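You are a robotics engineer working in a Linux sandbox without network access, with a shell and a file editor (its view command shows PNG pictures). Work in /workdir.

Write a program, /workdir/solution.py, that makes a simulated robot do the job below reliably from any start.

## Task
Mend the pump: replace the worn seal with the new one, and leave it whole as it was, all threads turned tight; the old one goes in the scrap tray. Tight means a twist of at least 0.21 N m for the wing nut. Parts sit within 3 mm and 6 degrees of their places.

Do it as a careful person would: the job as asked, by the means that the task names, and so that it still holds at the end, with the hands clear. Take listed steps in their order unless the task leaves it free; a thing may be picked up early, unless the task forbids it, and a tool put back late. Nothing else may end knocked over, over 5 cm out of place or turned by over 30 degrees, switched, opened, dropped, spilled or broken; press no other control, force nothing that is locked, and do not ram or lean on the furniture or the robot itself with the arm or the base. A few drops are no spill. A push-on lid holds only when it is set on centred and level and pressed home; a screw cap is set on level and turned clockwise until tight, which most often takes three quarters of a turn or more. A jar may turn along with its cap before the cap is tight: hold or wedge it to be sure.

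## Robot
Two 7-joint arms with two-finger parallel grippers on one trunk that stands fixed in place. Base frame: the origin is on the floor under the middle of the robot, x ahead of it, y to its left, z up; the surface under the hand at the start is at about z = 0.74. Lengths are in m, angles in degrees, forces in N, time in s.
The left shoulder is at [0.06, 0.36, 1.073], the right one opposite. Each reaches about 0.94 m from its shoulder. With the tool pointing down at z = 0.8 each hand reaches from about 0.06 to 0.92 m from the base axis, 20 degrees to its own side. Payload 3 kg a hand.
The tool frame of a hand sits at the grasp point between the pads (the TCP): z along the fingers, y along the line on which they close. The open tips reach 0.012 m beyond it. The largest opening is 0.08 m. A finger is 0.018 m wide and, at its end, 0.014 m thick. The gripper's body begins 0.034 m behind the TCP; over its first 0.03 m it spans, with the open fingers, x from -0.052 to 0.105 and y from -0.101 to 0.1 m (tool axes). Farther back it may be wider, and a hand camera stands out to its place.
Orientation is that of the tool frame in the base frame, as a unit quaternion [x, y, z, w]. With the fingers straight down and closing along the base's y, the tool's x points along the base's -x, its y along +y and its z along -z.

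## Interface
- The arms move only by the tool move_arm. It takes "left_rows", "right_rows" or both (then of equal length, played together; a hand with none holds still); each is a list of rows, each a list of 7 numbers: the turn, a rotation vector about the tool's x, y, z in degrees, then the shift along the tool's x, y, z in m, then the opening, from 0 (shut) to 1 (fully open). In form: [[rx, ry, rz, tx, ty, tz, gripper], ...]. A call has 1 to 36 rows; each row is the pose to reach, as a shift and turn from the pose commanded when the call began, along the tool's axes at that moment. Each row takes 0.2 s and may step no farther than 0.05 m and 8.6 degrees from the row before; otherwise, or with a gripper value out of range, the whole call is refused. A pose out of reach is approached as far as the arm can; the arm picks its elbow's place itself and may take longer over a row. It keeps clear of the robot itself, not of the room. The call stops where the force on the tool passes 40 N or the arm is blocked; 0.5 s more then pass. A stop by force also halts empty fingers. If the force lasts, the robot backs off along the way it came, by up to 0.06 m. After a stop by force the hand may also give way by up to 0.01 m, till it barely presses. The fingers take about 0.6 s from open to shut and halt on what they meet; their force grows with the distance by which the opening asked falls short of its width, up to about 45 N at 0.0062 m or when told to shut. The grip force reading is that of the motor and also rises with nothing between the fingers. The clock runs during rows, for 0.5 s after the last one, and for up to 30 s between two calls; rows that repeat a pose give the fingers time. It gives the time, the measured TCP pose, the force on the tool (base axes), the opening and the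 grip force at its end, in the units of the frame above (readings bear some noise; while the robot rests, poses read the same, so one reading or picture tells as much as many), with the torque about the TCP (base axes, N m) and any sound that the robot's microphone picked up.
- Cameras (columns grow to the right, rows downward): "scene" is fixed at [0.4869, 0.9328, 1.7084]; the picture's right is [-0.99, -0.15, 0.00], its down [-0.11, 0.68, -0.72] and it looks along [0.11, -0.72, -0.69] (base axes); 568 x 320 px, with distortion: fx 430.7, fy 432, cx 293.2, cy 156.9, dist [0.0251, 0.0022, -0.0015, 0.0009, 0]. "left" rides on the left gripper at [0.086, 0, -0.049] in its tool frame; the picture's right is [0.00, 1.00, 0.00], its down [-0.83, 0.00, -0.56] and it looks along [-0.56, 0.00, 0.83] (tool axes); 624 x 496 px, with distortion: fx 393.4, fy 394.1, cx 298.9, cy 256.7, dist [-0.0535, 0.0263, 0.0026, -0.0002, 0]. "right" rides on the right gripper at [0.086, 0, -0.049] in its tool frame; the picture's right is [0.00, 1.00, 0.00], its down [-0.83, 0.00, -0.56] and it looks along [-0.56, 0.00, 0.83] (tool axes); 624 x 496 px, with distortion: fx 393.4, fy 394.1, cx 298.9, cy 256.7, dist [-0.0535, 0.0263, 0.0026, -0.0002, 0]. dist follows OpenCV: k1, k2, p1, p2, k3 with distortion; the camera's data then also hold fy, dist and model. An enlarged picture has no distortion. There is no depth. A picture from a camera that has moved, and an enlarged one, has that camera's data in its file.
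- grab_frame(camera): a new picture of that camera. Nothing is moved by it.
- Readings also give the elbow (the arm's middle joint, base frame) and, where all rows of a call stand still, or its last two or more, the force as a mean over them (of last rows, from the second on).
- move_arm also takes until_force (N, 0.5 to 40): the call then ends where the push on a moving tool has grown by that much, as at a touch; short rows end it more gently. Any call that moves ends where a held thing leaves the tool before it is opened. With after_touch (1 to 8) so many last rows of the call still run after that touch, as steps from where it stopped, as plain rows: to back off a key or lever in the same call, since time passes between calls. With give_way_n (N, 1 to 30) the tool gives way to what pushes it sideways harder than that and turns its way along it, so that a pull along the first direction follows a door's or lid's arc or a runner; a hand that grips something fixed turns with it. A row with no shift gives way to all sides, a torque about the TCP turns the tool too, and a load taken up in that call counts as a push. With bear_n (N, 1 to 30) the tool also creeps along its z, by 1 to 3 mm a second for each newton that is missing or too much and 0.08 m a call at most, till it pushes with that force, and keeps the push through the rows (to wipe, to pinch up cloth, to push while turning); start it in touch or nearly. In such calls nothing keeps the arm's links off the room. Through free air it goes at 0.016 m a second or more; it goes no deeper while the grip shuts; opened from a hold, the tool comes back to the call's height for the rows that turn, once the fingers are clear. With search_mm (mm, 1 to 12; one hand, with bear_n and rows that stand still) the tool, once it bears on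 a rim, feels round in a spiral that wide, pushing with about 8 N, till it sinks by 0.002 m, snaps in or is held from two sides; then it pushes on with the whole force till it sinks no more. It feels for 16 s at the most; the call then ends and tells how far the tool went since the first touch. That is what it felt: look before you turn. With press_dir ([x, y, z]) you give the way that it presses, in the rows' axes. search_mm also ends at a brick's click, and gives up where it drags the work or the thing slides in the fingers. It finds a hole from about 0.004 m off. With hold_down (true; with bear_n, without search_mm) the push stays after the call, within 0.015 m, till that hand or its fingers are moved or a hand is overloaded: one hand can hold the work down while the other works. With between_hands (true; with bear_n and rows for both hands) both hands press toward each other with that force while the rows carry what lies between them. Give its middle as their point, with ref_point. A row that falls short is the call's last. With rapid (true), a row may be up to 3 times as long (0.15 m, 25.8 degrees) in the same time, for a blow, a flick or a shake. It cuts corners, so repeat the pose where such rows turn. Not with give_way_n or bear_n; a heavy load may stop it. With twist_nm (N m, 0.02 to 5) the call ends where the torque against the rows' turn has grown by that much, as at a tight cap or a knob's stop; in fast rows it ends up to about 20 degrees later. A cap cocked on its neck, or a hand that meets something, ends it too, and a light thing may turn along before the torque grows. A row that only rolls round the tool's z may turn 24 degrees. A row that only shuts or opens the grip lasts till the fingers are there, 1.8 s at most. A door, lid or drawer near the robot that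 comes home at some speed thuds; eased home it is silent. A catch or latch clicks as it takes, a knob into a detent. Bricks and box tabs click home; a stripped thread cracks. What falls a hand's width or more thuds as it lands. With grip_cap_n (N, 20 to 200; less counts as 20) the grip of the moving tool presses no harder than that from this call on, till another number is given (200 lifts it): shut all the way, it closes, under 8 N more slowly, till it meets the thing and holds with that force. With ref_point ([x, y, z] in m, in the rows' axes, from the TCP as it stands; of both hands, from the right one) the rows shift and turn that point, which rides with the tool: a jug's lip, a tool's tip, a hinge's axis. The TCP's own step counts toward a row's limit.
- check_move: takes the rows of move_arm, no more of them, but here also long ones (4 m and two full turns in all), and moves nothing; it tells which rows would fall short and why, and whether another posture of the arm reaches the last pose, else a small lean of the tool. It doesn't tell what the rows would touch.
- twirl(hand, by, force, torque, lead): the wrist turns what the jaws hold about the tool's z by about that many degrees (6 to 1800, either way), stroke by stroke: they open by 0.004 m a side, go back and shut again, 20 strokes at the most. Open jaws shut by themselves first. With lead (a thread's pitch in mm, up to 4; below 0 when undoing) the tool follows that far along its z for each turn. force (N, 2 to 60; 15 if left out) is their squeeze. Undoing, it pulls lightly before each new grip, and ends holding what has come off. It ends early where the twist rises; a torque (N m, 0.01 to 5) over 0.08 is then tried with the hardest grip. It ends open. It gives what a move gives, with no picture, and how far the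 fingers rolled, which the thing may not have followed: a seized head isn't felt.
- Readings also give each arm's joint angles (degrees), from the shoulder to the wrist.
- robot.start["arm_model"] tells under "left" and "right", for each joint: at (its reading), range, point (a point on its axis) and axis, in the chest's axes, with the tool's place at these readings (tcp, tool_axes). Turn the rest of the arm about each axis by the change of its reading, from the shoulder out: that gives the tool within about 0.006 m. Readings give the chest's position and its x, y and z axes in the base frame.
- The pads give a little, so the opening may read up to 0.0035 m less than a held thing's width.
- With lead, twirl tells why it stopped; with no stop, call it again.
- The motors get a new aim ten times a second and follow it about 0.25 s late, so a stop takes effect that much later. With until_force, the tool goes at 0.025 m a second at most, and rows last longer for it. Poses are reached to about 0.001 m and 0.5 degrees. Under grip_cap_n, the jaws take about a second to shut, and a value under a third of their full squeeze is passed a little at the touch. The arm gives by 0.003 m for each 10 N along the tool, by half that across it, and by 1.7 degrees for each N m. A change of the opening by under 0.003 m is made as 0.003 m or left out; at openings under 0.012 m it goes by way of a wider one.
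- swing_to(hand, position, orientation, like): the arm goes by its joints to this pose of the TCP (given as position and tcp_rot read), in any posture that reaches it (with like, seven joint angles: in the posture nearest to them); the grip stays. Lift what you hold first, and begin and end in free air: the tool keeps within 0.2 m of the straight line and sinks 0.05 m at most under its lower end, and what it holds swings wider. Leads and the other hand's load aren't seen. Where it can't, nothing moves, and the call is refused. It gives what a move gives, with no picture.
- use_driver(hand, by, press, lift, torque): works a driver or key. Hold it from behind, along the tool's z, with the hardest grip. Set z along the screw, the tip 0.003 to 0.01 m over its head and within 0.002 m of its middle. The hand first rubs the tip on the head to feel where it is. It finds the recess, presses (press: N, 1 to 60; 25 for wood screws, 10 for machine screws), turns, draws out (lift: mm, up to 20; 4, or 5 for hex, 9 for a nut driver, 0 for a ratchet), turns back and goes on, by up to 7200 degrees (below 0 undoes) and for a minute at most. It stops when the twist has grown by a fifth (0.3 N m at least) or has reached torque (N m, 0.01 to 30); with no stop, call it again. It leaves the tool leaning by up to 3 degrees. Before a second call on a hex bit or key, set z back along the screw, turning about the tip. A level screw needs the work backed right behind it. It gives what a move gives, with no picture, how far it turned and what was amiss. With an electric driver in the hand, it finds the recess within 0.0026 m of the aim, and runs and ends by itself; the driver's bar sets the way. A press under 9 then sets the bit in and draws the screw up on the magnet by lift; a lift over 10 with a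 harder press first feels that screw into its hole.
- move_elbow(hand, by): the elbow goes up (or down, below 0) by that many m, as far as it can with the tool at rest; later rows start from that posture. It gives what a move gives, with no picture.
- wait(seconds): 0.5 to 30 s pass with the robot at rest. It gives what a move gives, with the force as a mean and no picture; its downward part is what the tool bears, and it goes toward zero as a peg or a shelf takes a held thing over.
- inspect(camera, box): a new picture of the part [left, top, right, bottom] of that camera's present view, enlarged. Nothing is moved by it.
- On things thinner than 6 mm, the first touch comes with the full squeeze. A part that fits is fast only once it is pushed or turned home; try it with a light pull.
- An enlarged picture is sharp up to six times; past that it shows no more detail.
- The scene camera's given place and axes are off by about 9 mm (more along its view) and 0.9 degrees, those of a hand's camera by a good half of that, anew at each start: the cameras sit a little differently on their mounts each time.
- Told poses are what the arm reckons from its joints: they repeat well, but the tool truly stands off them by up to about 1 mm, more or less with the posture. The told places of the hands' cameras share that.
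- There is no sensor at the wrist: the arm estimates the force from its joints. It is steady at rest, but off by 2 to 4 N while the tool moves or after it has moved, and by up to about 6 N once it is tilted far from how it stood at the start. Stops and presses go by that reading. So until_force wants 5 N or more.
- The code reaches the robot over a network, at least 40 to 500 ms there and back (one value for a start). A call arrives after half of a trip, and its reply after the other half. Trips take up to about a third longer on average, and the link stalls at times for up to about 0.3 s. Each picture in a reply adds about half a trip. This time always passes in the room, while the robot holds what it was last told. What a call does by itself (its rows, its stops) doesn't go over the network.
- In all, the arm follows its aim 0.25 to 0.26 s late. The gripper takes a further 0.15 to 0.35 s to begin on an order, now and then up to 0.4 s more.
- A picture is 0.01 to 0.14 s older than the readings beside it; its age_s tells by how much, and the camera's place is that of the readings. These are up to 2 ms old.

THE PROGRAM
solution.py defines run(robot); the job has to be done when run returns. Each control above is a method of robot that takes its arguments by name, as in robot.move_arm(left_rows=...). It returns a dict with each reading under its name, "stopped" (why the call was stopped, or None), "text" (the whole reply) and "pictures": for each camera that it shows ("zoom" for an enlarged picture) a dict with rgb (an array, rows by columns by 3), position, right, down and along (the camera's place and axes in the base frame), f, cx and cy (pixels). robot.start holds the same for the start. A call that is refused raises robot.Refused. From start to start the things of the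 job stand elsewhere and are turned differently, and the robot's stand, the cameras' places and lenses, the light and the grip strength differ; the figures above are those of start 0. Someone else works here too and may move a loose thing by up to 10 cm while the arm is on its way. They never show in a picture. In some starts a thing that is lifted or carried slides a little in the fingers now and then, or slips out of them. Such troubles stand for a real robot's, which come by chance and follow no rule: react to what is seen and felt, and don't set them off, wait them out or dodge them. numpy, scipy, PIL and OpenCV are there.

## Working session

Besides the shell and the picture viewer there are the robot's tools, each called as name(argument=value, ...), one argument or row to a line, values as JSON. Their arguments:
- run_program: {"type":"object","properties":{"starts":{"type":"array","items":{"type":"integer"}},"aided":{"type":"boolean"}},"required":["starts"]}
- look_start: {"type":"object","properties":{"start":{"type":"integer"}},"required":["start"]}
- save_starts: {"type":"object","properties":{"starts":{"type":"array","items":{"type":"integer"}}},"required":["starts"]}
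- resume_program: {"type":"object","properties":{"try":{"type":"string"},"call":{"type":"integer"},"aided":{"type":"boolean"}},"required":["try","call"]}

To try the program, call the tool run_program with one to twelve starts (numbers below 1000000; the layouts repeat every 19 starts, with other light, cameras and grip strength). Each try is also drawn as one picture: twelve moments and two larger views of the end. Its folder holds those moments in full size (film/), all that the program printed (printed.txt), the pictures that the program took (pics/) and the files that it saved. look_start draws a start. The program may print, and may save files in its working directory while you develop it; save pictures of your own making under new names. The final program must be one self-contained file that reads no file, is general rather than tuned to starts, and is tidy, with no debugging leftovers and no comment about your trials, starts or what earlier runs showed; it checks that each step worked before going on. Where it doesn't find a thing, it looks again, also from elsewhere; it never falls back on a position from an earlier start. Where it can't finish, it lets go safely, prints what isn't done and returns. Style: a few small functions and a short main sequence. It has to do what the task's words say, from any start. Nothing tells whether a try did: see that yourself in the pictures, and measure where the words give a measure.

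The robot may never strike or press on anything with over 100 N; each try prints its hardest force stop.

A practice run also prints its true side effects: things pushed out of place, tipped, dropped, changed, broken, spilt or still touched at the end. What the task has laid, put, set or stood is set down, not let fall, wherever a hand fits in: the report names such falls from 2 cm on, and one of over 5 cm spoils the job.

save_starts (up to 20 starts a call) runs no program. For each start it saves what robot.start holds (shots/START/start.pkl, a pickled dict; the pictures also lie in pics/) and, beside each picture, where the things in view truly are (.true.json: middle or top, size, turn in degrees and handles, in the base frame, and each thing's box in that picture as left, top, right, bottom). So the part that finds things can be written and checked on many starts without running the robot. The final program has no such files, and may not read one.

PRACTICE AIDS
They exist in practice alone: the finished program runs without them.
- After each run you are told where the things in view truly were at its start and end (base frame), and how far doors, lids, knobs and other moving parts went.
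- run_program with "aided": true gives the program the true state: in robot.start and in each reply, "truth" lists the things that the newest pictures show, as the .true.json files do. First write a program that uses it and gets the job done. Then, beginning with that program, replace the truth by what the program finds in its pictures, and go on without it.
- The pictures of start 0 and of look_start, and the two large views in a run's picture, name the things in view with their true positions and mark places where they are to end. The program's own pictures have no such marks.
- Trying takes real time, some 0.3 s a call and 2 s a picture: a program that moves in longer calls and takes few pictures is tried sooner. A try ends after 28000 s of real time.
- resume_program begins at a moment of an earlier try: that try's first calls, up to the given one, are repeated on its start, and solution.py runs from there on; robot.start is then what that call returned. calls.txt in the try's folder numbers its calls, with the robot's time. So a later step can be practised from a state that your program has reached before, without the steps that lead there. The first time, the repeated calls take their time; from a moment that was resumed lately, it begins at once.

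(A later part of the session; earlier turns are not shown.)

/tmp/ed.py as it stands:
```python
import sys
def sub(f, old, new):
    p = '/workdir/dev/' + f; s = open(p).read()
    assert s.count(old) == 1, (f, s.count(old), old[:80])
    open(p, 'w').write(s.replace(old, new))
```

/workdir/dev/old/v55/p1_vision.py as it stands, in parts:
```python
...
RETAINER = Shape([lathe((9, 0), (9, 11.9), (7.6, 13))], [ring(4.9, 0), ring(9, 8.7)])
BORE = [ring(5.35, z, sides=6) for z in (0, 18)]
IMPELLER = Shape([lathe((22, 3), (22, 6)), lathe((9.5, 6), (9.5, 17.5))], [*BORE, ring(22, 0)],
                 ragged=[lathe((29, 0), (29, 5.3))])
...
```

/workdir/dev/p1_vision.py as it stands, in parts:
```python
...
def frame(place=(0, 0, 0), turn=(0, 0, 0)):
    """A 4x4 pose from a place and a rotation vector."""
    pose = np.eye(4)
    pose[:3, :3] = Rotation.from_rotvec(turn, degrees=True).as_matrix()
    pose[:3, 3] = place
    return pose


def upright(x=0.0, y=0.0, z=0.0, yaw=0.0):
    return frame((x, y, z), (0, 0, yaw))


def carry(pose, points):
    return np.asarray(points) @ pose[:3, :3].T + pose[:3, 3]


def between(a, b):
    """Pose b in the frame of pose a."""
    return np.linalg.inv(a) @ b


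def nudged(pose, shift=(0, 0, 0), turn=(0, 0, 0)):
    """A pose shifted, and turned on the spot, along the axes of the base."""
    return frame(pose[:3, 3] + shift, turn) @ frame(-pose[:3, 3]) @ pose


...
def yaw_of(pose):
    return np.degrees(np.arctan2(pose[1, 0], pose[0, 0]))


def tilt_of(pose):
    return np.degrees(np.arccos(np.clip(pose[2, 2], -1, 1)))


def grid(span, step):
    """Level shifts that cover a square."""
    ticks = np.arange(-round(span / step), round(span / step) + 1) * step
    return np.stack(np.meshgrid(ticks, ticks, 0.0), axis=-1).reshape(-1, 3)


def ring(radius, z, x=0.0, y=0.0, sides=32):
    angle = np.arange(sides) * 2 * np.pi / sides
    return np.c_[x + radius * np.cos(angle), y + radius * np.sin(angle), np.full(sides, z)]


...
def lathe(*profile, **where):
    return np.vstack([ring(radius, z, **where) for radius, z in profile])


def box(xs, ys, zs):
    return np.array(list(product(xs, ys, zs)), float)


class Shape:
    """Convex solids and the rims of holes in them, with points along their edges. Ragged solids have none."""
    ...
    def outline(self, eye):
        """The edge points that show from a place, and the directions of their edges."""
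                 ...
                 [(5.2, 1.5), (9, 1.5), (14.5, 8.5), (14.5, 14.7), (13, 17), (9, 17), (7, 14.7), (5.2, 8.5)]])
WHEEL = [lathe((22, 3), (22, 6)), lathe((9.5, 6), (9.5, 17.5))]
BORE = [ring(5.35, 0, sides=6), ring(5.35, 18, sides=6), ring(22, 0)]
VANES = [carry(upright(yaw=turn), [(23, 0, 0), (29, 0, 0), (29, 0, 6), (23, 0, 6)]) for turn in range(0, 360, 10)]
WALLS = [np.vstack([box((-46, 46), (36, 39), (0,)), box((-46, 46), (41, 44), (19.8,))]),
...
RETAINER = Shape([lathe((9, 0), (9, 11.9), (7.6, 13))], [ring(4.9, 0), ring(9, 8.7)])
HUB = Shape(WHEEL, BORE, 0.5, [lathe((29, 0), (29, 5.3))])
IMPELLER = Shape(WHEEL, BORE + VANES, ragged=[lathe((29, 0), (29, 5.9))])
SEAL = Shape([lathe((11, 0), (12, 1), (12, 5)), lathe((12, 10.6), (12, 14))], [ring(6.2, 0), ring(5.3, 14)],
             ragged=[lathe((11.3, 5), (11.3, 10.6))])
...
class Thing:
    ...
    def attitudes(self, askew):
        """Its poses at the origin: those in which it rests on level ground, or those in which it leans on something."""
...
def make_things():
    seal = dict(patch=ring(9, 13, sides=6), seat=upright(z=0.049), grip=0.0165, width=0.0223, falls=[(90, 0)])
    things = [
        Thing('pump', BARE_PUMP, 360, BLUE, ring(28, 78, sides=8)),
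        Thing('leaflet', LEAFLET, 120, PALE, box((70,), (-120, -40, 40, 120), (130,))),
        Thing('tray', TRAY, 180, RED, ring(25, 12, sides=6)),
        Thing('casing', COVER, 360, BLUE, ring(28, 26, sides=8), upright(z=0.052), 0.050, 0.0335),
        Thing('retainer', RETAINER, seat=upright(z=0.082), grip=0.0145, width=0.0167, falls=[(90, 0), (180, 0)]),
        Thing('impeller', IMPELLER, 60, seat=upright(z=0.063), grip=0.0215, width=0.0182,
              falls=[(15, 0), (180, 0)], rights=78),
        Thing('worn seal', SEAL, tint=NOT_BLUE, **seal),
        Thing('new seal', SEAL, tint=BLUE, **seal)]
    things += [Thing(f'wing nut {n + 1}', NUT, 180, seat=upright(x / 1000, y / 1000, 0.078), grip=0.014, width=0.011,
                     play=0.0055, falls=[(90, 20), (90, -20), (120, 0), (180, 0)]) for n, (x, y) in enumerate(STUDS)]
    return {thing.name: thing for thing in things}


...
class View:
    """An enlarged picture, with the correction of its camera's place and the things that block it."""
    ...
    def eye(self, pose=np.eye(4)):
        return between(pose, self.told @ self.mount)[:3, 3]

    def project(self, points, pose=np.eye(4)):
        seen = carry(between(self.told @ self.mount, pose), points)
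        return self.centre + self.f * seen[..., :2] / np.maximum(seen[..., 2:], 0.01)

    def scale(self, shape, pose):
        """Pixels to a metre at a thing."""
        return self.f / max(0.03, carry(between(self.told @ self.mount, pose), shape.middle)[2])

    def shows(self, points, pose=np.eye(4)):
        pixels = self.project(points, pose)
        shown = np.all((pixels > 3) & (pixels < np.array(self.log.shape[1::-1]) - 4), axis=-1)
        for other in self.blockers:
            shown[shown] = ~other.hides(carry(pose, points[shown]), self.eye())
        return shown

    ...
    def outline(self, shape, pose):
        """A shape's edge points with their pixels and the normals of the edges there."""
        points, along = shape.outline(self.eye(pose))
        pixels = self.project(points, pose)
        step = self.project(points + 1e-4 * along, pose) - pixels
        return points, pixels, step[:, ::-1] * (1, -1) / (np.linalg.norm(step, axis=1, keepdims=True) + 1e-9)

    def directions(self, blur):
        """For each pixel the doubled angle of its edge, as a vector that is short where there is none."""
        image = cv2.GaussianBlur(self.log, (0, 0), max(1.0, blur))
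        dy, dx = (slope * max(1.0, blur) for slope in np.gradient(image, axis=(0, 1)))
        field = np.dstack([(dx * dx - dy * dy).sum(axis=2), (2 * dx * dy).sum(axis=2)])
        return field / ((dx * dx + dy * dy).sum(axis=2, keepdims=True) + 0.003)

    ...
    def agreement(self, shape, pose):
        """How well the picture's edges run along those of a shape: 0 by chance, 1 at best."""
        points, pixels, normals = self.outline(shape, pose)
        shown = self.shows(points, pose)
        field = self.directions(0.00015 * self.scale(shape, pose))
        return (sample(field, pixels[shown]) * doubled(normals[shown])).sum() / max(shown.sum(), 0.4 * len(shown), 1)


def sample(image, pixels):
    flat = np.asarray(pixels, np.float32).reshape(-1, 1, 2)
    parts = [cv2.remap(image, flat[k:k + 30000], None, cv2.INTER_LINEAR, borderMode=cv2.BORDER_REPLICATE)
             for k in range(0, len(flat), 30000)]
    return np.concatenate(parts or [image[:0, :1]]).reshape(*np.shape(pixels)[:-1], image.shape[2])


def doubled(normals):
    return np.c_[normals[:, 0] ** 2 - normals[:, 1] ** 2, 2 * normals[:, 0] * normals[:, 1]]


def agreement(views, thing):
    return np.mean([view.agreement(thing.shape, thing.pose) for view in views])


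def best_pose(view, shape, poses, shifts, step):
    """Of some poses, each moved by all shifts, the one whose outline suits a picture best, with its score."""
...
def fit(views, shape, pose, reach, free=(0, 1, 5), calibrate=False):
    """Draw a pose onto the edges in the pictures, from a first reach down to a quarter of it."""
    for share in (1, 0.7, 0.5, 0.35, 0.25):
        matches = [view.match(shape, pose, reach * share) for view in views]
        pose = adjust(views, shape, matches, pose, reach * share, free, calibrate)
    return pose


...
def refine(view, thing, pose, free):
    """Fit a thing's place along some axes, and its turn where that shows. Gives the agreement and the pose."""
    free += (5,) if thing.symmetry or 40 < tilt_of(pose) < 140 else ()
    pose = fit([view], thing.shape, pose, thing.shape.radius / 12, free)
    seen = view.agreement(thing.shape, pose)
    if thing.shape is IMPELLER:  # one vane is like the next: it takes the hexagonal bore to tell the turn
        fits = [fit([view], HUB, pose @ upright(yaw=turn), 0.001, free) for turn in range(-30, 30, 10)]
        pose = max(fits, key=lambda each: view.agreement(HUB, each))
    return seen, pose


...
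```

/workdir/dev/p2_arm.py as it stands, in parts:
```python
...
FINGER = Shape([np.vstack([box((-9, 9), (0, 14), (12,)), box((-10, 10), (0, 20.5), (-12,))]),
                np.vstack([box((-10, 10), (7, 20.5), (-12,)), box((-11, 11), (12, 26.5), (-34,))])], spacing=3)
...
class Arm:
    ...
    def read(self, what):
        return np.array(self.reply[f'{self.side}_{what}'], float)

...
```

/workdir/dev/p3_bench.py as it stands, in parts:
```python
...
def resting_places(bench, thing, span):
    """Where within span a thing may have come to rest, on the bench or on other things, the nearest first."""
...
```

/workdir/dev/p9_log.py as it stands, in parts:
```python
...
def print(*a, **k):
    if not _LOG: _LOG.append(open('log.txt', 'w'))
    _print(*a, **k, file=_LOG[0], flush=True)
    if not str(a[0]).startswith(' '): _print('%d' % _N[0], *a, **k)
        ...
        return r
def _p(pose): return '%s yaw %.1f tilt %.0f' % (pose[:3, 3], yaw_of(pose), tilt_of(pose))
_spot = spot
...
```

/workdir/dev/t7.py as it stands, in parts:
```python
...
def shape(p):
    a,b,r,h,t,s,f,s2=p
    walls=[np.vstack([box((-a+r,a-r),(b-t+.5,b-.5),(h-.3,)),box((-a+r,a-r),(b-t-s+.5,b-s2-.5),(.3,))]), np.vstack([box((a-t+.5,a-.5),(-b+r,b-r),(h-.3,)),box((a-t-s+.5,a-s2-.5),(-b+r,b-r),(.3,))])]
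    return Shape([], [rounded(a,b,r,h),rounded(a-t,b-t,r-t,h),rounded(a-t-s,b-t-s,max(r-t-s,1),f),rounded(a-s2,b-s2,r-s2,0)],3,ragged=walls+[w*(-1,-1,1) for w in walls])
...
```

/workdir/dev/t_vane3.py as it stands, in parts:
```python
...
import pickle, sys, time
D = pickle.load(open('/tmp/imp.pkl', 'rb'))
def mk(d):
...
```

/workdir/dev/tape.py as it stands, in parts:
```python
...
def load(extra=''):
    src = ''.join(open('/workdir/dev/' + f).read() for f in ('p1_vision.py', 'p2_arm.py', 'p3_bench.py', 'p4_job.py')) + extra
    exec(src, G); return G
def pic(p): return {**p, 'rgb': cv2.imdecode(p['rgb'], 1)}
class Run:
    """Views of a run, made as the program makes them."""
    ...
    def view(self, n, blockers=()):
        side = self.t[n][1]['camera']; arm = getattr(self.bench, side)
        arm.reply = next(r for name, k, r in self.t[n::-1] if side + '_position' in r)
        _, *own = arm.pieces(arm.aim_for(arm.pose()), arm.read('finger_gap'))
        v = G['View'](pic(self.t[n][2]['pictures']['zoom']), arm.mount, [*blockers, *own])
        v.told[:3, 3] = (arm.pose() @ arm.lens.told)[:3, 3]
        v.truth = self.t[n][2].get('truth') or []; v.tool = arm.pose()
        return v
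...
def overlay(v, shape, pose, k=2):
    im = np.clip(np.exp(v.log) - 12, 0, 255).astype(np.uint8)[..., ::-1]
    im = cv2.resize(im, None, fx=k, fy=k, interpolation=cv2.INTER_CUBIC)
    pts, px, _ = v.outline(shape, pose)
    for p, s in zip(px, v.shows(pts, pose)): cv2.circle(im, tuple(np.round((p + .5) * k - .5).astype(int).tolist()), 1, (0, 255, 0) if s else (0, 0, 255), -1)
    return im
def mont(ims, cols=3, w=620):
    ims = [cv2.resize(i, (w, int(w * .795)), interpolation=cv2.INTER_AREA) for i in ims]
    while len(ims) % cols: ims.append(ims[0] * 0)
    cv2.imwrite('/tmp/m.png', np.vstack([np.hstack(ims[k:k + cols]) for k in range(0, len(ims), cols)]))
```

```bash
cd /workdir/dev; cat > t_vane4.py <<'EOF'
from tape import *; G = load(); globals().update(G)
import pickle, sys, time
D = pickle.load(open('/tmp/imp.pkl', 'rb'))
HEX = Shape([], BORE[:2], 0.3, [lathe((9.5, 0), (9.5, 17.5)), lathe((29, 0), (29, 5.3))])
def mk(d):
    v = View(pic(d['rgb']), d['mount'], [Thing('finger', FINGER, pose=p) for p in d['fingers']]); v.told = d['told']; return v
rng = np.random.default_rng(0); np.set_printoptions(precision=2, suppress=True)
kind = sys.argv[1]; out = []
for o in [o for o in D if o[0] == kind][::1 if kind == 'held' else 3]:
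    v = mk(o[6]); tool = o[6]['tool']; th = make_things()['impeller']
    if kind == 'held':
        v.told = between(tool, v.told); v.blockers = [replace(f, pose=between(tool, f.pose)) for f in v.blockers]
        p, yw, tl = o[3]; old = frame(p) @ upright(yaw=yw) @ frame(turn=(180, 0, 0)); free = (1, 2, 5)
        start = nudged(old, (0, *rng.uniform(-.0003, .0003, 2)), (0, 0, rng.uniform(-4, 4)))
    else:
        old = o[3]; tool = np.eye(4); free = (0, 1, 5); start = nudged(old, (*rng.uniform(-.0005, .0005, 2), 0), (0, 0, rng.uniform(-30, 30)))
    pose = fit([v], IMPELLER, start, IMPELLER.radius / 12, free)
    h = max((fit([v], HEX, pose @ upright(yaw=t), 0.001, free) for t in range(-30, 30, 10)), key=lambda e: v.agreement(HEX, e))
    h2 = fit([v], HUB, h, 0.001, free[:2])
    e = lambda q: (yaw_of(tool @ q) - o[5] - 90 + 30) % 60 - 30
    out.append([(e(q), *((q - old)[:3, 3] * 1000)) for q in (pose, h, h2)])
out = np.array(out); print(kind, 'mean\n', out.mean(0), '\nstd\n', out.std(0), '\nmax\n', np.abs(out).max(0))
EOF
(OMP_NUM_THREADS=1 python3 t_vane4.py held > /tmp/f0.txt 2>&1 &) ; OMP_NUM_THREADS=1 python3 t_vane4.py spot > /tmp/f1.txt 2>&1; sleep 3; cat /tmp/f0.txt /tmp/f1.txt
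```

```text
held mean
 [[-0.05  0.   -0.01 -0.05]
 [-0.09  0.   -0.    0.01]
 [-0.09  0.   -0.01  0.  ]] 
std
 [[1.45 0.   0.05 0.05]
 [0.28 0.   0.05 0.05]
 [0.28 0.   0.03 0.04]] 
max
 [[1.88 0.   0.1  0.13]
 [0.7  0.   0.12 0.13]
 [0.7  0.   0.08 0.09]]
spot mean
 [[ 0.52  0.09 -0.01  0.  ]
 [-0.07  0.14 -0.05  0.  ]
 [-0.07 -0.   -0.01  0.  ]] 
std
 [[19.97  0.11  0.08  0.  ]
 [ 0.34  0.07  0.04  0.  ]
 [ 0.34  0.1   0.03  0.  ]] 
max
 [[29.85  0.31  0.27  0.  ]
 [ 0.72  0.31  0.14  0.  ]
 [ 0.72  0.44  0.09  0.  ]]
```

```bash
cd /workdir/dev; cat > /tmp/e.py <<'EOF'
exec(open('/tmp/ed.py').read())
sub('p1_vision.py', '''HUB = Shape(WHEEL, BORE, 0.5, [lathe((29, 0), (29, 5.3))])
IMPELLER = Shape(WHEEL, BORE + VANES, ragged=[lathe((29, 0), (29, 5.9))])
''', '''IMPELLER = Shape([lathe((22, 3), (22, 6)), lathe((9.5, 6), (9.5, 17.5))], [*BORE, *VANES, ring(22, 0)],
                 ragged=[lathe((29, 0), (29, 5.9))])
HEXAGON = Shape([], BORE, 0.3, [lathe((9.5, 0), (9.5, 17.5)), lathe((29, 0), (29, 5.3))])
''')
sub('p1_vision.py', '''WHEEL = [lathe((22, 3), (22, 6)), lathe((9.5, 6), (9.5, 17.5))]
BORE = [ring(5.35, 0, sides=6), ring(5.35, 18, sides=6), ring(22, 0)]
''', '''BORE = [ring(5.35, z, sides=6) for z in (0, 18)]
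''')
sub('p1_vision.py', '''        fits = [fit([view], HUB, pose @ upright(yaw=turn), 0.001, free) for turn in range(-30, 30, 10)]
        pose = max(fits, key=lambda each: view.agreement(HUB, each))
''', '''        fits = [fit([view], HEXAGON, pose @ upright(yaw=turn), 0.001, free) for turn in range(-30, 30, 10)]
        pose = max(fits, key=lambda each: view.agreement(HEXAGON, each))
''')
EOF
python3 /tmp/e.py; grep -n "scan \|hunt\|confirm" /workdir/runs/055_start456/log.txt | cut -c1-330 | head -70
```

```text
155:  155 hunt impeller from [0.6112 0.1026 0.8374] yaw 0.2 tilt 0
157:    188 scan impeller span 0.12  tiles 31:
159:    225 scan impeller span 0.12  tiles 35:
161:    257 scan impeller span 0.12  tiles 30:
164:    293 scan impeller span 0.12  tiles 33:
166:    358 scan impeller span 0.30  tiles 63:
168:    424 scan impeller span 0.30  tiles 64:
170:    499 scan impeller span 0.30  tiles 73:
173:    565 scan impeller span 0.30  tiles 63: 0.44 [0.3121 0.282  0.7472] yaw -89.7 tilt 30; 0.42 [ 0.3118 -0.1039  0.7472] yaw -77.4 tilt 29;
178:    570 confirm impeller [0.3033 0.2856 0.7416] yaw -89.2 tilt 33 [ 0.3 -0. ] 
179:    570 confirm impeller [0.2957 0.2737 0.7578] yaw -86.8 tilt 150 [0.52 0.02] 
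181:    572 confirm impeller [0.3242 0.2772 0.7543] yaw -83.7 tilt 30 [0.45 0.  ] 
182:    572 confirm impeller [0.2925 0.2758 0.756 ] yaw -96.6 tilt 150 [0.51 0.  ] 
184:    574 confirm impeller [ 0.3065 -0.1062  0.7441] yaw -87.1 tilt 33 [0.37 0.01] 
185:    574 confirm impeller [ 0.3037 -0.092   0.7631] yaw -70.6 tilt 150 [0.54 0.01] 
187:    576 confirm impeller [ 0.3103 -0.1043  0.7464] yaw -76.2 tilt 33 [0.38 0.02] 
188:    576 confirm impeller [ 0.3059 -0.0916  0.7644] yaw -71.6 tilt 150 [0.54 0.01] 
190:    624 scan impeller span 0.15 askew tiles 46: 0.65 [0.7516 0.0109 0.7838] yaw -88.8 tilt 139; 0.55 [0.759  0.1677 0.816 ] yaw -110.1 tilt 140; 0.54 [0.7309 0.111  0.7695] yaw -122.2 tilt 135; 0.54 [ 0.7571 -0.0208  0.78  ] yaw 77.5 tilt 43;
192:    626 confirm impeller [ 0.7404 -0.0017  0.7941] yaw -105.3 tilt 139 [0.62 0.08] 
193:    626 confirm impeller [0.7363 0.004  0.7787] yaw -100.2 tilt 46 [0.19 0.05] 
195:    628 confirm impeller [0.7506 0.0193 0.7843] yaw -92.0 tilt 139 [0.63 0.13] 
196:    628 confirm impeller [0.7414 0.0173 0.7765] yaw -66.6 tilt 41 [0.66 0.06] 
198:    630 confirm impeller [0.7754 0.1787 0.807 ] yaw -125.2 tilt 140 [0.44 0.05] 
199:    630 confirm impeller [0.732  0.1492 0.8204] yaw -132.7 tilt 39 [0.42 0.  ] 
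201:    632 confirm impeller [0.7649 0.177  0.8161] yaw -97.8 tilt 142 [0.68 0.09] 
202:    632 confirm impeller [0.7446 0.1792 0.8169] yaw -58.8 tilt 38 [0.61 0.05] 
204:    634 confirm impeller [0.7368 0.1028 0.7636] yaw -133.8 tilt 135 [0.42 0.12] 
205:    634 confirm impeller [0.7222 0.1004 0.7609] yaw -138.2 tilt 45 [0.23 0.1 ] 
207:    636 confirm impeller [0.7314 0.1194 0.7689] yaw -125.3 tilt 135 [0.53 0.15] 
208:    636 confirm impeller [0.7271 0.1137 0.7563] yaw -115.0 tilt 45 [0.48 0.12] 
210:    638 confirm impeller [ 0.753  -0.0117  0.7846] yaw 84.9 tilt 43 [ 0.53 -0.02] 
211:    638 confirm impeller [ 0.7832 -0.0238  0.7726] yaw 71.6 tilt 138 [0.42 0.14] 
213:    640 confirm impeller [ 0.7481 -0.0194  0.7871] yaw 98.2 tilt 42 [0.5  0.05] 
214:    640 confirm impeller [ 0.7823 -0.0238  0.7738] yaw 94.7 tilt 140 [0.35 0.16] 
216:    688 scan impeller span 0.15 askew tiles 46: 0.63 [ 0.7422 -0.0534  0.764 ] yaw -177.9 tilt 139; 0.61 [0.715  0.0025 0.78  ] yaw 7.8 tilt 43; 0.54 [ 0.7112 -0.0539  0.764 ] yaw 151.2 tilt 138; 0.52 [ 0.662  -0.0264  0.7875] yaw 89.6 tilt 75;
218:    690 confirm impeller [ 0.7619 -0.0621  0.7559] yaw 172.3 tilt 139 [0.15 0.09] 
219:    690 confirm impeller [ 0.7493 -0.0291  0.7528] yaw -177.3 tilt 40 [0.26 0.07] 
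221:    692 confirm impeller [ 0.7292 -0.0592  0.7595] yaw 175.0 tilt 139 [0.78 0.13] 
222:    692 confirm impeller [ 0.7343 -0.0538  0.7322] yaw -179.0 tilt 38 [0.53 0.07] 
224:    694 confirm impeller [ 0.7295 -0.0079  0.77  ] yaw -2.9 tilt 43 [0.4  0.05] 
225:    694 confirm impeller [ 0.7099 -0.0125  0.801 ] yaw 25.0 tilt 139 [0.6  0.07] 
227:    696 confirm impeller [ 0.7146 -0.0102  0.7681] yaw 15.7 tilt 43 [0.48 0.03] 
228:    696 confirm impeller [ 0.7283 -0.0209  0.7929] yaw -0.7 tilt 139 [0.55 0.13] 
230:    698 confirm impeller [ 0.7233 -0.061   0.7582] yaw 137.8 tilt 139 [0.77 0.06] 
231:    698 confirm impeller [ 0.7079 -0.0294  0.7541] yaw 137.9 tilt 44 [0.33 0.08] 
233:    700 confirm impeller [ 0.7129 -0.0605  0.7581] yaw 153.1 tilt 137 [0.58 0.19] 
234:    700 confirm impeller [ 0.7015 -0.0316  0.7505] yaw 162.1 tilt 43 [0.34 0.09] 
236:    702 confirm impeller [ 0.6645 -0.0229  0.7768] yaw 91.3 tilt 76 [0.46 0.28] 
237:    702 confirm impeller [ 0.6781 -0.0333  0.7733] yaw 85.2 tilt 105 [0.39 0.1 ] 
239:    704 confirm impeller [ 0.6657 -0.0285  0.7709] yaw 89.7 tilt 76 [0.51 0.11] 
240:    704 confirm impeller [ 0.6759 -0.0145  0.7819] yaw 94.7 tilt 104 [0.47 0.13] 
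243:    751 scan impeller span 0.15 askew tiles 44: 0.61 [0.4761 0.1817 0.7691] yaw 71.4 tilt 109; 0.55 [0.4817 0.1271 0.7861] yaw 72.0 tilt 108; 0.54 [0.4788 0.2068 0.7781] yaw 64.8 tilt 108; 0.52 [ 0.6685 -0.0328  0.7717] yaw 87.6 tilt 72;
245:    753 confirm impeller [0.4756 0.1802 0.7674] yaw 65.4 tilt 109 [0.6  0.14] 
246:    753 confirm impeller [0.4843 0.1808 0.758 ] yaw 64.8 tilt 71 [0.56 0.11] 
248:    755 confirm impeller [0.4759 0.1823 0.7684] yaw 76.6 tilt 109 [0.61 0.04] 
249:    755 confirm impeller [0.4883 0.1877 0.7696] yaw 78.8 tilt 71 [0.55 0.06] 
251:    757 confirm impeller [0.4789 0.1362 0.7791] yaw 77.9 tilt 109 [0.56 0.09] 
252:    757 confirm impeller [0.4905 0.1239 0.7736] yaw 70.5 tilt 71 [0.67 0.05] 
254:    759 confirm impeller [0.4732 0.11   0.7611] yaw 78.6 tilt 108 [0.6  0.14] 
255:    759 confirm impeller [0.502  0.1354 0.8071] yaw 90.0 tilt 73 [0.16 0.11] 
257:    761 confirm impeller [0.4744 0.2123 0.7666] yaw 79.6 tilt 109 [0.62 0.08] 
258:    761 confirm impeller [0.4908 0.2049 0.7749] yaw 65.0 tilt 71 [0.61 0.06] 
260:    763 confirm impeller [0.4752 0.2004 0.7687] yaw 86.6 tilt 109 [0.56 0.05] 
261:    763 confirm impeller [0.4983 0.213  0.7975] yaw 75.4 tilt 71 [0.18 0.03] 
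263:    765 confirm impeller [ 0.6718 -0.0395  0.7609] yaw 88.3 tilt 71 [0.52 0.22] 
264:    765 confirm impeller [ 0.6732 -0.0251  0.7753] yaw 83.7 tilt 107 [0.41 0.15] 
266:    767 confirm impeller [ 0.6646 -0.0212  0.7801] yaw 80.6 tilt 70 [0.5  0.09] 
267:    767 confirm impeller [ 0.677  -0.0408  0.7649] yaw 85.7 tilt 109 [0.5 0.1] 
269:    812 scan impeller span 0.15 askew tiles 43: 0.69 [0.6741 0.0068 0.7691] yaw 84.8 tilt 109; 0.69 [ 0.6749 -0.0114  0.7691] yaw 100.3 tilt 109; 0.58 [0.5001 0.0634 0.777 ] yaw 113.9 tilt 135; 0.50 [0.4919 0.0396 0.7602] yaw -85.4 tilt 45;
271:    814 confirm impeller [0.683  0.031  0.7976] yaw 88.1 tilt 109 [0.56 0.1 ] 
```

```bash
cd /workdir/dev; cat > t_rim.py <<'EOF'
from tape import *; G = load(); globals().update(G)
import pickle, sys, time
R = Run('055_start456'); true = pickle.load(open('/tmp/true456.pkl', 'rb')); b = R.bench
th = b.things['impeller']; shape = th.shape; th.pose = upright(0.6112, 0.1026, 0.8374)
mid = carry(true, shape.middle); step = shape.radius / 14
places = resting_places(b, th, 0.15)
print('true', true[:3, 3], tilt_of(true), mid, 'bottom', replace(th, pose=true).bottom)
ims = []
for n in map(int, sys.argv[1:]):
    v = R.view(n, [b.pump]); t0 = time.time()
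    tp = fit([v], shape, true, step, (0, 1, 3, 4, 5))
    best = max((fit([v], shape, true @ upright(yaw=t), step / 2, (0, 1, 3, 4, 5)) for t in (-4, 0, 4)), key=lambda p: v.agreement(shape, p))
    tile = places[np.linalg.norm(places[:, :2] - mid[:2], axis=1) < 0.03]; tile = tile[v.shows(tile + shape.middle)]; middle = tile.mean(axis=0)
    shifts = (tile[:, None] - middle + grid(0.0022, step)).reshape(-1, 3)
    s, pose = best_pose(v, shape, [frame(middle) @ pose for pose in th.attitudes(True)], shifts, step)
    p2 = fit([v], shape, fit([v], shape, pose, 1.5 * step), step, (0, 1, 3, 4, 5))
    print(n, 'true agree %.2f %.2f' % (v.agreement(shape, tp), v.agreement(shape, best)), '| coarse %.2f' % s, (1000 * (carry(pose, shape.middle) - mid)).round(), 'tilt %.0f' % tilt_of(pose), 'fit %.2f' % v.agreement(shape, p2), (1000 * (carry(p2, shape.middle) - mid)).round(), 'tilt %.0f' % tilt_of(p2), 'axis err %.0f' % np.degrees(np.arccos(p2[:3, 2] @ true[:3, 2])), 't %.0f' % (time.time() - t0))
    ims += [overlay(v, shape, p2)]
mont(ims)
EOF
python3 t_rim.py 582 584 646 650 709 711
```

```text
true [0.62820494 0.14509002 0.7715154 ] 62.75070326909524 [0.62117677 0.14175582 0.7755217 ] bottom 0.7457766833905393
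582 true agree 0.56 0.56 | coarse 0.36 [ 16. -21.   8.] tilt 75 fit 0.02 [ 16. -21.   8.] tilt 77 axis err 115 t 10
584 true agree 0.57 0.57 | coarse 0.39 [ 12. -19.   8.] tilt 75 fit 0.02 [ 12. -20.   8.] tilt 76 axis err 116 t 10
646 true agree 0.45 0.41 | coarse 0.41 [22. 19. 43.] tilt 105 fit 0.11 [22. 18. 43.] tilt 107 axis err 60 t 9
650 true agree 0.43 0.37 | coarse 0.42 [22. 21. 43.] tilt 105 fit 0.09 [23. 21. 43.] tilt 107 axis err 60 t 8
709 true agree 0.53 0.53 | coarse 0.42 [-6. -3. -0.] tilt 75 fit 0.11 [-6. -2.  0.] tilt 75 axis err 136 t 8
711 true agree 0.56 0.56 | coarse 0.43 [-6. -3. -0.] tilt 75 fit 0.15 [-6. -3.  0.] tilt 74 axis err 136 t 8
```

```bash
cd /workdir/dev; cat > t_rim2.py <<'EOF'
from tape import *; G = load(); globals().update(G)
import pickle, sys, time
R = Run('055_start456'); true = pickle.load(open('/tmp/true456.pkl', 'rb')); b = R.bench
th = b.things['impeller']; shape = th.shape; th.pose = upright(0.6112, 0.1026, 0.8374)
mid = carry(true, shape.middle); step = shape.radius / 14
places = resting_places(b, th, 0.15)
def table(view, shape, poses, shifts, step, centre):
    field = view.directions(0.6 * step * view.scale(shape, poses[0]))
    field = np.pad(field[1:-1, 1:-1], ((1, 1), (1, 1), (0, 0))); out = []
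    for pose in poses:
        points, _, normals = view.outline(shape, frame(shifts.mean(axis=0)) @ pose)
        stride = len(points) // max(70, 150000 // len(shifts)) + 1
        pixels = view.project(carry(pose, points[::stride]) + shifts[:, None]); dn = doubled(normals[::stride])
        scores = (sample(field, pixels) * (dn - centre * dn.mean(axis=0))).sum(axis=2).mean(axis=1)
        out.append((scores.max(), frame(shifts[scores.argmax()]) @ pose))
    return sorted(out, key=lambda o: -o[0])
def att(th, tilts, dyaw):
    for tilt in tilts:
        pose = frame(turn=(tilt, 0, 0))
        pose[:3, 3] -= (*carry(pose, th.shape.middle * (0, 0, 1))[:2], replace(th, pose=pose).bottom)
        yield from (upright(yaw=turn) @ pose for turn in range(-180, 180, dyaw))
d = lambda p: '%s t%.0f e%.0f' % ((1000 * (carry(p, shape.middle) - mid)).round().astype(int), tilt_of(p), np.degrees(np.arccos(p[:3, 2] @ true[:3, 2])))
ims = []
for n in map(int, sys.argv[1:]):
    v = R.view(n, [b.pump]); ims.append(overlay(v, shape, true, 1))
    tile = places[np.linalg.norm(places[:, :2] - mid[:2], axis=1) < 0.03]; tile = tile[v.shows(tile + shape.middle)]; middle = tile.mean(axis=0)
    shifts = (tile[:, None] - middle + grid(0.0022, step)).reshape(-1, 3)
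    for centre, tilts, st in ((0, range(15, 180, 30), step), (1, range(15, 180, 30), step), (1, range(15, 180, 15), step), (1, range(15, 180, 15), step / 2)):
        T = table(v, shape, [frame(middle) @ p for p in att(th, tilts, 15)], shifts, st, centre)
        rank = next((k for k, (s, p) in enumerate(T) if np.linalg.norm(carry(p, shape.middle) - mid) < 0.012 and abs(p[:3, 2] @ true[:3, 2]) > 0.9), None)
        p2 = fit([v], shape, fit([v], shape, T[0][1], 1.5 * step), step, (0, 1, 3, 4, 5))
        print(n, centre, len(tilts), 'best %.2f' % T[0][0], d(T[0][1]), '-> %.2f' % v.agreement(shape, p2), d(p2), '| true rank', rank, rank is not None and '%.2f %s' % (T[rank][0], d(T[rank][1])), flush=True)
mont(ims)
EOF
python3 t_rim2.py 582 646 711
```

```text
582 0 6 best 0.34 [-24   3  -9] t45 e104 -> 0.08 [-24   3 -10] t48 e107 | true rank None False
582 1 6 best 0.26 [12  7 16] t165 e111 -> -0.00 [12  7 16] t164 e112 | true rank None False
582 1 11 best 0.26 [12  7 16] t165 e111 -> -0.00 [12  7 16] t164 e112 | true rank None False
582 1 11 best 0.36 [  6   1 -11] t165 e110 -> 0.21 [  5   1 -11] t166 e109 | true rank 2 0.26 [-2  1 -1] t60 e22
646 0 6 best 0.41 [22 19 43] t105 e58 -> 0.11 [22 18 43] t107 e60 | true rank 32 0.22 [6 5 5] t45 e18
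646 1 6 best 0.25 [10  1 24] t135 e106 -> 0.02 [10  0 24] t135 e106 | true rank 13 0.21 [6 5 5] t45 e18
646 1 11 best 0.25 [10  1 24] t135 e106 -> 0.02 [10  0 24] t135 e106 | true rank 35 0.21 [6 5 5] t45 e18
646 1 11 best 0.23 [2 1 8] t60 e5 -> 0.19 [2 0 8] t60 e5 | true rank 0 0.23 [2 1 8] t60 e5
711 0 6 best 0.43 [-6 -3  0] t75 e137 -> 0.15 [-6 -3  0] t74 e136 | true rank 36 0.24 [-8 -1  8] t75 e16
711 1 6 best 0.27 [14  5  5] t45 e95 -> 0.13 [14  6  5] t46 e95 | true rank 23 0.22 [-8 -1  8] t75 e16
711 1 11 best 0.27 [14  5  5] t45 e95 -> 0.13 [14  6  5] t46 e95 | true rank 37 0.22 [-8 -1  8] t75 e16
711 1 11 best 0.25 [-4 -5  8] t75 e13 -> 0.15 [-4 -7  9] t71 e11 | true rank 0 0.25 [-4 -5  8] t75 e13
```

View /tmp/m.png

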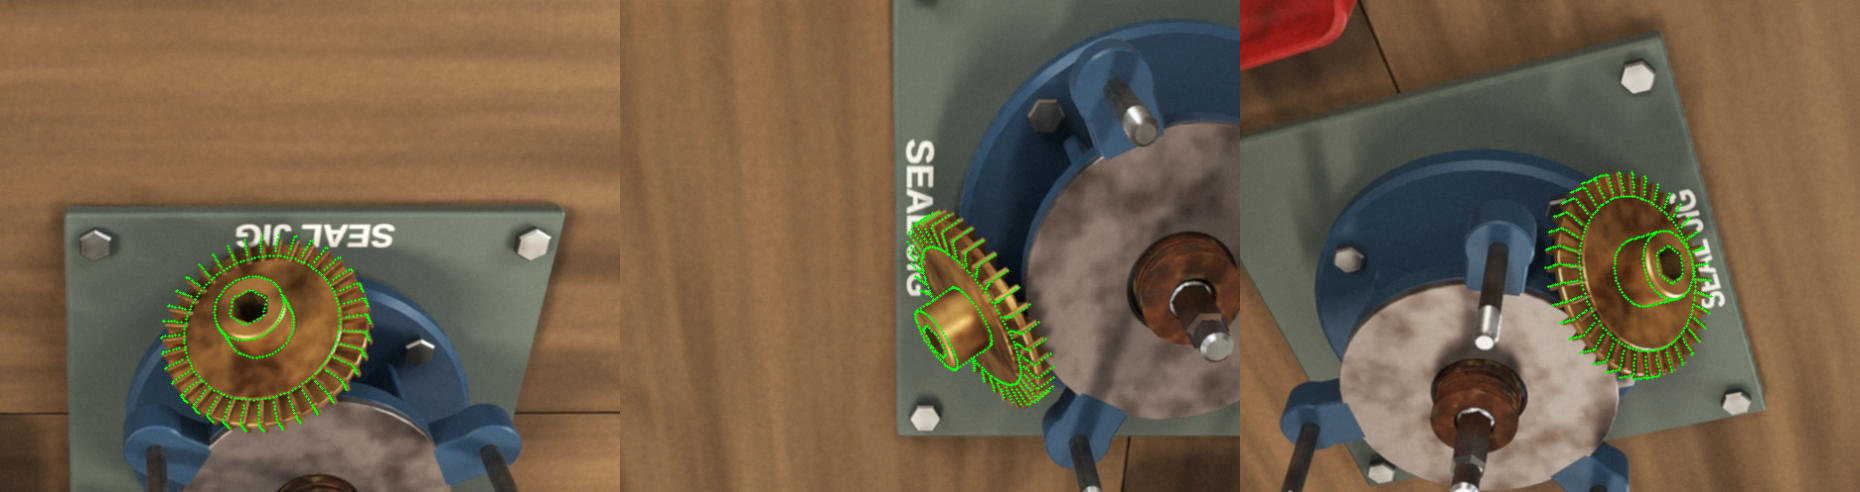

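```bash
cd /workdir/dev; cat > t_rim3.py <<'EOF'
from tape import *; G = load(); globals().update(G)
import pickle, sys, time
R = Run('055_start456'); true = pickle.load(open('/tmp/true456.pkl', 'rb')); b = R.bench
th = b.things['impeller']; shape = th.shape; th.pose = upright(0.6112, 0.1026, 0.8374)
OLD = Shape([lathe((22, 3), (22, 6)), lathe((9.5, 6), (9.5, 17.5))], [*BORE, ring(22, 0)], ragged=[lathe((29, 0), (29, 5.3))])
mid = carry(true, shape.middle); step = shape.radius / 14
places = resting_places(b, th, 0.15)
def table(view, shape, poses, shifts, field, centre):
    field = np.pad(field[1:-1, 1:-1], ((1, 1), (1, 1), (0, 0))); out = []
    for pose in poses:
        points, _, normals = view.outline(shape, frame(shifts.mean(axis=0)) @ pose)
        stride = len(points) // max(70, 150000 // len(shifts)) + 1
        pixels = view.project(carry(pose, points[::stride]) + shifts[:, None]); dn = doubled(normals[::stride])
        scores = (sample(field, pixels) * (dn - centre * dn.mean(axis=0))).sum(axis=2).mean(axis=1)
        out.append((scores.max(), frame(shifts[scores.argmax()]) @ pose))
    return sorted(out, key=lambda o: -o[0])
def att(th, tilts, dyaw):
    for tilt in tilts:
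        pose = frame(turn=(tilt, 0, 0))
        pose[:3, 3] -= (*carry(pose, th.shape.middle * (0, 0, 1))[:2], replace(th, pose=pose).bottom)
        yield from (upright(yaw=turn) @ pose for turn in range(-180, 180, dyaw))
d = lambda p: '%s t%.0f e%.0f' % ((1000 * (carry(p, shape.middle) - mid)).round().astype(int), tilt_of(p), np.degrees(np.arccos(p[:3, 2] @ true[:3, 2])))
def vaned(v, p): return max(v.agreement(shape, p @ upright(yaw=t)) for t in (0, 2.5, 5, 7.5))
for n in map(int, sys.argv[1:]):
    v = R.view(n, [b.pump]); sc = v.scale(shape, true)
    tile = places[np.linalg.norm(places[:, :2] - mid[:2], axis=1) < 0.03]; tile = tile[v.shows(tile + shape.middle)]; middle = tile.mean(axis=0)
    shifts = (tile[:, None] - middle + grid(0.0022, step)).reshape(-1, 3)
    coarse = v.directions(0.6 * step * sc); spread = cv2.GaussianBlur(v.directions(0.0002 * sc), (0, 0), 0.5 * step * sc)
    for name, sh, field, centre in (('old', OLD, coarse, 0), ('oldc', OLD, coarse, 1), ('spread', shape, spread, 0), ('spreadc', shape, spread, 1)):
        T = table(v, sh, [frame(middle) @ p for p in att(th, range(15, 180, 30), 15)], shifts, field, centre)
        rank = next((k for k, (s, p) in enumerate(T) if np.linalg.norm(carry(p, shape.middle) - mid) < 0.014 and p[:3, 2] @ true[:3, 2] > 0.9), None)
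        print(n, name, 'best %.2f' % T[0][0], d(T[0][1]), '| true rank', rank, rank is not None and '%.2f %s' % (T[rank][0], d(T[rank][1])), flush=True)
        if rank is not None:
            for s2, nm in ((OLD, 'old'), (shape, 'vaned')):
                p2 = fit([v], s2, fit([v], s2, T[rank][1], 1.5 * step, (0, 1, 3, 4, 5)), step, (0, 1, 3, 4, 5)); print('      fit', nm, '%.2f %.2f' % (v.agreement(OLD, p2), vaned(v, p2)), d(p2))
EOF
(OMP_NUM_THREADS=1 python3 t_rim3.py 582 646 > /tmp/f0.txt 2>&1 &) ; OMP_NUM_THREADS=1 python3 t_rim3.py 711 650 > /tmp/f1.txt 2>&1; sleep 5; cat /tmp/f0.txt /tmp/f1.txt
```

```text
582 old best 0.49 [-24  13   8] t75 e131 | true rank 1 0.47 [-6 -1  5] t45 e18
      fit old 0.25 0.27 [-3  0  3] t60 e4
      fit vaned 0.27 0.27 [-4 -1  4] t55 e8
582 oldc best 0.47 [-6 -1  5] t45 e18 | true rank 0 0.47 [-6 -1  5] t45 e18
      fit old 0.25 0.27 [-3  0  3] t60 e4
      fit vaned 0.27 0.27 [-4 -1  4] t55 e8
582 spread best 0.17 [  6   1 -11] t165 e110 | true rank 4 0.13 [-4  1  8] t75 e13
      fit old 0.15 0.26 [-5 -1 10] t67 e5
      fit vaned 0.23 0.25 [-4  1  8] t75 e13
582 spreadc best 0.19 [  6   1 -11] t165 e110 | true rank 3 0.14 [-4  1  8] t75 e13
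      fit old 0.15 0.26 [-5 -1 10] t67 e5
      fit vaned 0.23 0.25 [-4  1  8] t75 e13
646 old best 0.49 [ 8 27  5] t105 e58 | true rank 28 0.35 [ 4 -9  5] t45 e24
      fit old 0.07 0.04 [ 5 -7  5] t42 e24
      fit vaned 0.11 0.08 [ 5 -9  4] t49 e22
646 oldc best 0.40 [10 -5 -3] t135 e156 | true rank 29 0.35 [ 4 -9  5] t45 e24
      fit old 0.07 0.04 [ 5 -7  5] t42 e24
      fit vaned 0.11 0.08 [ 5 -9  4] t49 e22
646 spread best 0.21 [2 3 8] t75 e13 | true rank 0 0.21 [2 3 8] t75 e13
      fit old 0.29 0.28 [2 3 8] t75 e13
      fit vaned 0.24 0.25 [2 3 9] t74 e12
646 spreadc best 0.14 [4 3 8] t75 e13 | true rank 0 0.14 [4 3 8] t75 e13
      fit old 0.17 0.19 [4 3 8] t75 e13
      fit vaned 0.22 0.26 [3 4 8] t76 e14
711 old best 0.58 [-20  -1   8] t75 e131 | true rank 41 0.38 [-4 -3  5] t45 e24
      fit old 0.17 0.16 [-3 -4  5] t47 e25
      fit vaned 0.17 0.16 [-3 -4  5] t47 e24
711 oldc best 0.53 [-4 13  5] t105 e106 | true rank 36 0.39 [-4 -3  5] t45 e24
      fit old 0.17 0.16 [-3 -4  5] t47 e25
      fit vaned 0.17 0.16 [-3 -4  5] t47 e24
711 spread best 0.17 [-20   3   8] t75 e131 | true rank 1 0.17 [ 0 -7  8] t75 e16
      fit old 0.17 0.30 [-2 -8 10] t66 e4
      fit vaned 0.24 0.28 [-1 -7  9] t72 e13
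711 spreadc best 0.16 [ 0 -7  8] t75 e16 | true rank 0 0.16 [ 0 -7  8] t75 e16
      fit old 0.17 0.30 [-2 -8 10] t66 e4
      fit vaned 0.24 0.28 [-1 -7  9] t72 e13
650 old best 0.51 [22 19 43] t105 e58 | true rank 22 0.37 [ 4 -9  5] t45 e24
      fit old 0.10 0.05 [ 5 -7  5] t42 e24
      fit vaned 0.12 0.08 [ 5 -9  5] t48 e22
650 oldc best 0.40 [ 0 -1 16] t165 e108 | true rank 22 0.36 [ 4 -9  5] t45 e24
      fit old 0.10 0.05 [ 5 -7  5] t42 e24
      fit vaned 0.12 0.08 [ 5 -9  5] t48 e22
650 spread best 0.23 [0 7 8] t75 e13 | true rank 0 0.23 [0 7 8] t75 e13
      fit old 0.25 0.20 [-1  8  9] t72 e9
      fit vaned 0.25 0.24 [0 7 9] t74 e12
650 spreadc best 0.14 [0 7 8] t75 e13 | true rank 0 0.14 [0 7 8] t75 e13
      fit old 0.25 0.20 [-1  8  9] t72 e9
      fit vaned 0.25 0.24 [0 7 9] t74 e12
```

```bash
cd /workdir/dev; cat > t_rim4.py <<'EOF'
from tape import *; G = load(); globals().update(G)
import pickle, sys, time
R = Run('055_start456'); true = pickle.load(open('/tmp/true456.pkl', 'rb')); b = R.bench
th = b.things['impeller']; shape = th.shape; th.pose = upright(0.6112, 0.1026, 0.8374)
mid = carry(true, shape.middle); step = shape.radius / 14
places = resting_places(b, th, 0.15)
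def best(view, shape, poses, shifts, step, mode):
    sc = view.scale(shape, poses[0])
    if mode == 'spread': field = cv2.GaussianBlur(view.directions(0.0002 * sc), (0, 0), 0.5 * step * sc)
    elif mode == 'half': field = cv2.GaussianBlur(view.directions(0.25 * step * sc), (0, 0), 0.4 * step * sc)
    field = np.pad(field[1:-1, 1:-1], ((1, 1), (1, 1), (0, 0))); out = []
    for pose in poses:
        points, _, normals = view.outline(shape, frame(shifts.mean(axis=0)) @ pose)
        stride = len(points) // max(70, 150000 // len(shifts)) + 1
        pixels = view.project(carry(pose, points[::stride]) + shifts[:, None]); dn = doubled(normals[::stride])
        scores = (sample(field, pixels) * dn).sum(axis=2).mean(axis=1)
        out.append((scores.max(), frame(shifts[scores.argmax()]) @ pose))
    return sorted(out, key=lambda o: -o[0])
def att(th, tilts, dyaw):
    for tilt in tilts:
        pose = frame(turn=(tilt, 0, 0))
        pose[:3, 3] -= (*carry(pose, th.shape.middle * (0, 0, 1))[:2], replace(th, pose=pose).bottom)
        yield from (upright(yaw=turn) @ pose for turn in range(-180, 180, dyaw))
d = lambda p: '%s t%.0f e%.0f' % ((1000 * (carry(p, shape.middle) - mid)).round().astype(int), tilt_of(p), np.degrees(np.arccos(p[:3, 2] @ true[:3, 2])))
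def polish(v, pose, mode):
    for size in (8, 6, 4, 2):
        poses = [pose @ frame(shape.middle, turn) @ frame(-shape.middle) for turn in box(*[(-size, 0, size)] * 3)]
        s = step * size / 8
        pose = best(v, shape, poses, grid(3 * s, s), s, mode)[0][1]
    return pose
for n in map(int, sys.argv[1:]):
    v = R.view(n, [b.pump])
    tile = places[np.linalg.norm(places[:, :2] - mid[:2], axis=1) < 0.03]; tile = tile[v.shows(tile + shape.middle)]; middle = tile.mean(axis=0)
    shifts = (tile[:, None] - middle + grid(0.0022, step)).reshape(-1, 3)
    for mode in ('spread', 'half'):
      for tilts in (range(15, 180, 30), range(15, 180, 15)):
        T = best(v, shape, [frame(middle) @ p for p in att(th, tilts, 15)], shifts, step, mode)
        rank = next((k for k, (s, p) in enumerate(T) if np.linalg.norm(carry(p, shape.middle) - mid) < 0.014 and p[:3, 2] @ true[:3, 2] > 0.9), None)
        t0 = time.time(); p1 = polish(v, T[0][1], mode); t1 = time.time() - t0
        p2 = fit([v], shape, p1, step, (0, 1, 3, 4, 5))
        print(n, mode, len(tilts), 'best %.2f' % T[0][0], d(T[0][1]), 'true rank', rank, '| polish %.2f' % v.agreement(shape, p1), d(p1), '| fit %.2f' % v.agreement(shape, p2), d(p2), 't %.1f' % t1, flush=True)
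EOF
(OMP_NUM_THREADS=1 python3 t_rim4.py 582 646 709 > /tmp/f0.txt 2>&1 &) ; OMP_NUM_THREADS=1 python3 t_rim4.py 711 650 584 > /tmp/f1.txt 2>&1; sleep 8; cat /tmp/f0.txt /tmp/f1.txt
```

```text
582 spread 6 best 0.17 [  6   1 -11] t165 e110 true rank 4 | polish 0.28 [  6   2 -11] t169 e109 | fit 0.31 [  6   2 -11] t168 e108 t 0.9
582 spread 11 best 0.28 [-24   3  -1] t60 e118 true rank 7 | polish 0.39 [-23  10  -1] t64 e121 | fit 0.43 [-23  10  -1] t63 e120 t 0.9
582 half 6 best 0.21 [  6   1 -11] t165 e110 true rank 16 | polish 0.28 [  6   2 -11] t169 e109 | fit 0.31 [  6   2 -11] t168 e108 t 0.9
582 half 11 best 0.40 [-24   3  -1] t60 e118 true rank 11 | polish 0.40 [-23  10  -1] t64 e121 | fit 0.44 [-23  10  -1] t63 e120 t 1.0
646 spread 6 best 0.21 [2 3 8] t75 e13 true rank 0 | polish 0.33 [-1  3  8] t67 e5 | fit 0.34 [0 3 9] t67 e4 t 0.8
646 spread 11 best 0.22 [-10  23  -1] t90 e143 true rank 1 | polish 0.42 [-15  18  -1] t90 e143 | fit 0.49 [-15  18  -1] t91 e144 t 0.9
646 half 6 best 0.29 [22 19 43] t105 e58 true rank 3 | polish 0.32 [23 21 43] t109 e60 | fit 0.32 [24 21 44] t109 e60 t 1.0
646 half 11 best 0.36 [-10  23  -1] t90 e143 true rank 7 | polish 0.42 [-15  18  -1] t90 e143 | fit 0.47 [-15  18  -1] t91 e144 t 1.0
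709 spread 6 best 0.18 [-20   3   8] t75 e131 true rank 2 | polish 0.44 [-20   9   8] t85 e139 | fit 0.48 [-20   9   8] t85 e139 t 0.8
709 spread 11 best 0.22 [-14   1   7] t90 e143 true rank 4 | polish 0.45 [-20   0   7] t84 e139 | fit 0.47 [-20  -1   7] t85 e139 t 0.9
709 half 6 best 0.25 [-20  15   0] t75 e131 true rank 6 | polish 0.42 [-19  16   0] t83 e138 | fit 0.48 [-19  17   0] t85 e139 t 0.9
709 half 11 best 0.30 [-14   1   7] t90 e143 true rank 10 | polish 0.46 [-20   0   7] t84 e139 | fit 0.45 [-20  -1   7] t85 e139 t 0.9
711 spread 6 best 0.17 [-20   3   8] t75 e131 true rank 1 | polish 0.44 [-20   8   8] t85 e139 | fit 0.44 [-20   7   8] t85 e139 t 1.1
711 spread 11 best 0.20 [-14   1   7] t90 e143 true rank 3 | polish 0.44 [-20  -1   7] t84 e139 | fit 0.45 [-20  -1   7] t85 e139 t 0.9
711 half 6 best 0.24 [-20  15   0] t75 e131 true rank 6 | polish 0.40 [-19  15   0] t83 e138 | fit 0.47 [-19  16   0] t85 e139 t 1.0
711 half 11 best 0.30 [-14   1   7] t90 e143 true rank 10 | polish 0.44 [-20  -1   7] t84 e139 | fit 0.45 [-20  -1   7] t85 e139 t 1.0
650 spread 6 best 0.23 [0 7 8] t75 e13 true rank 0 | polish 0.32 [-1  3  8] t67 e5 | fit 0.32 [-1  3  9] t67 e4 t 1.0
650 spread 11 best 0.24 [-10  23  -1] t90 e143 true rank 1 | polish 0.47 [-15  19  -1] t90 e143 | fit 0.52 [-15  19  -1] t91 e144 t 0.6
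650 half 6 best 0.27 [22 19 43] t105 e58 true rank 2 | polish 0.25 [22 22 43] t111 e65 | fit 0.25 [22 22 44] t111 e65 t 0.7
650 half 11 best 0.34 [-10  23  -1] t90 e143 true rank 5 | polish 0.49 [-9 21 -1] t91 e144 | fit 0.48 [-9 21 -1] t91 e144 t 1.0
584 spread 6 best 0.15 [4 5 5] t105 e167 true rank 2 | polish 0.26 [4 4 5] t109 e171 | fit 0.27 [4 4 5] t111 e174 t 0.9
584 spread 11 best 0.27 [-24  -3  -1] t60 e118 true rank 7 | polish 0.41 [-24  -1  -1] t64 e121 | fit 0.43 [-23  -1  -1] t63 e120 t 1.0
584 half 6 best 0.21 [-22  -9  -6] t75 e131 true rank 11 | polish 0.45 [-21   0  -6] t63 e121 | fit 0.42 [-21   0  -6] t63 e120 t 1.0
584 half 11 best 0.39 [-24  -3  -1] t60 e118 true rank 13 | polish 0.41 [-24  -1  -1] t64 e121 | fit 0.43 [-23  -1  -1] t63 e120 t 1.0
```

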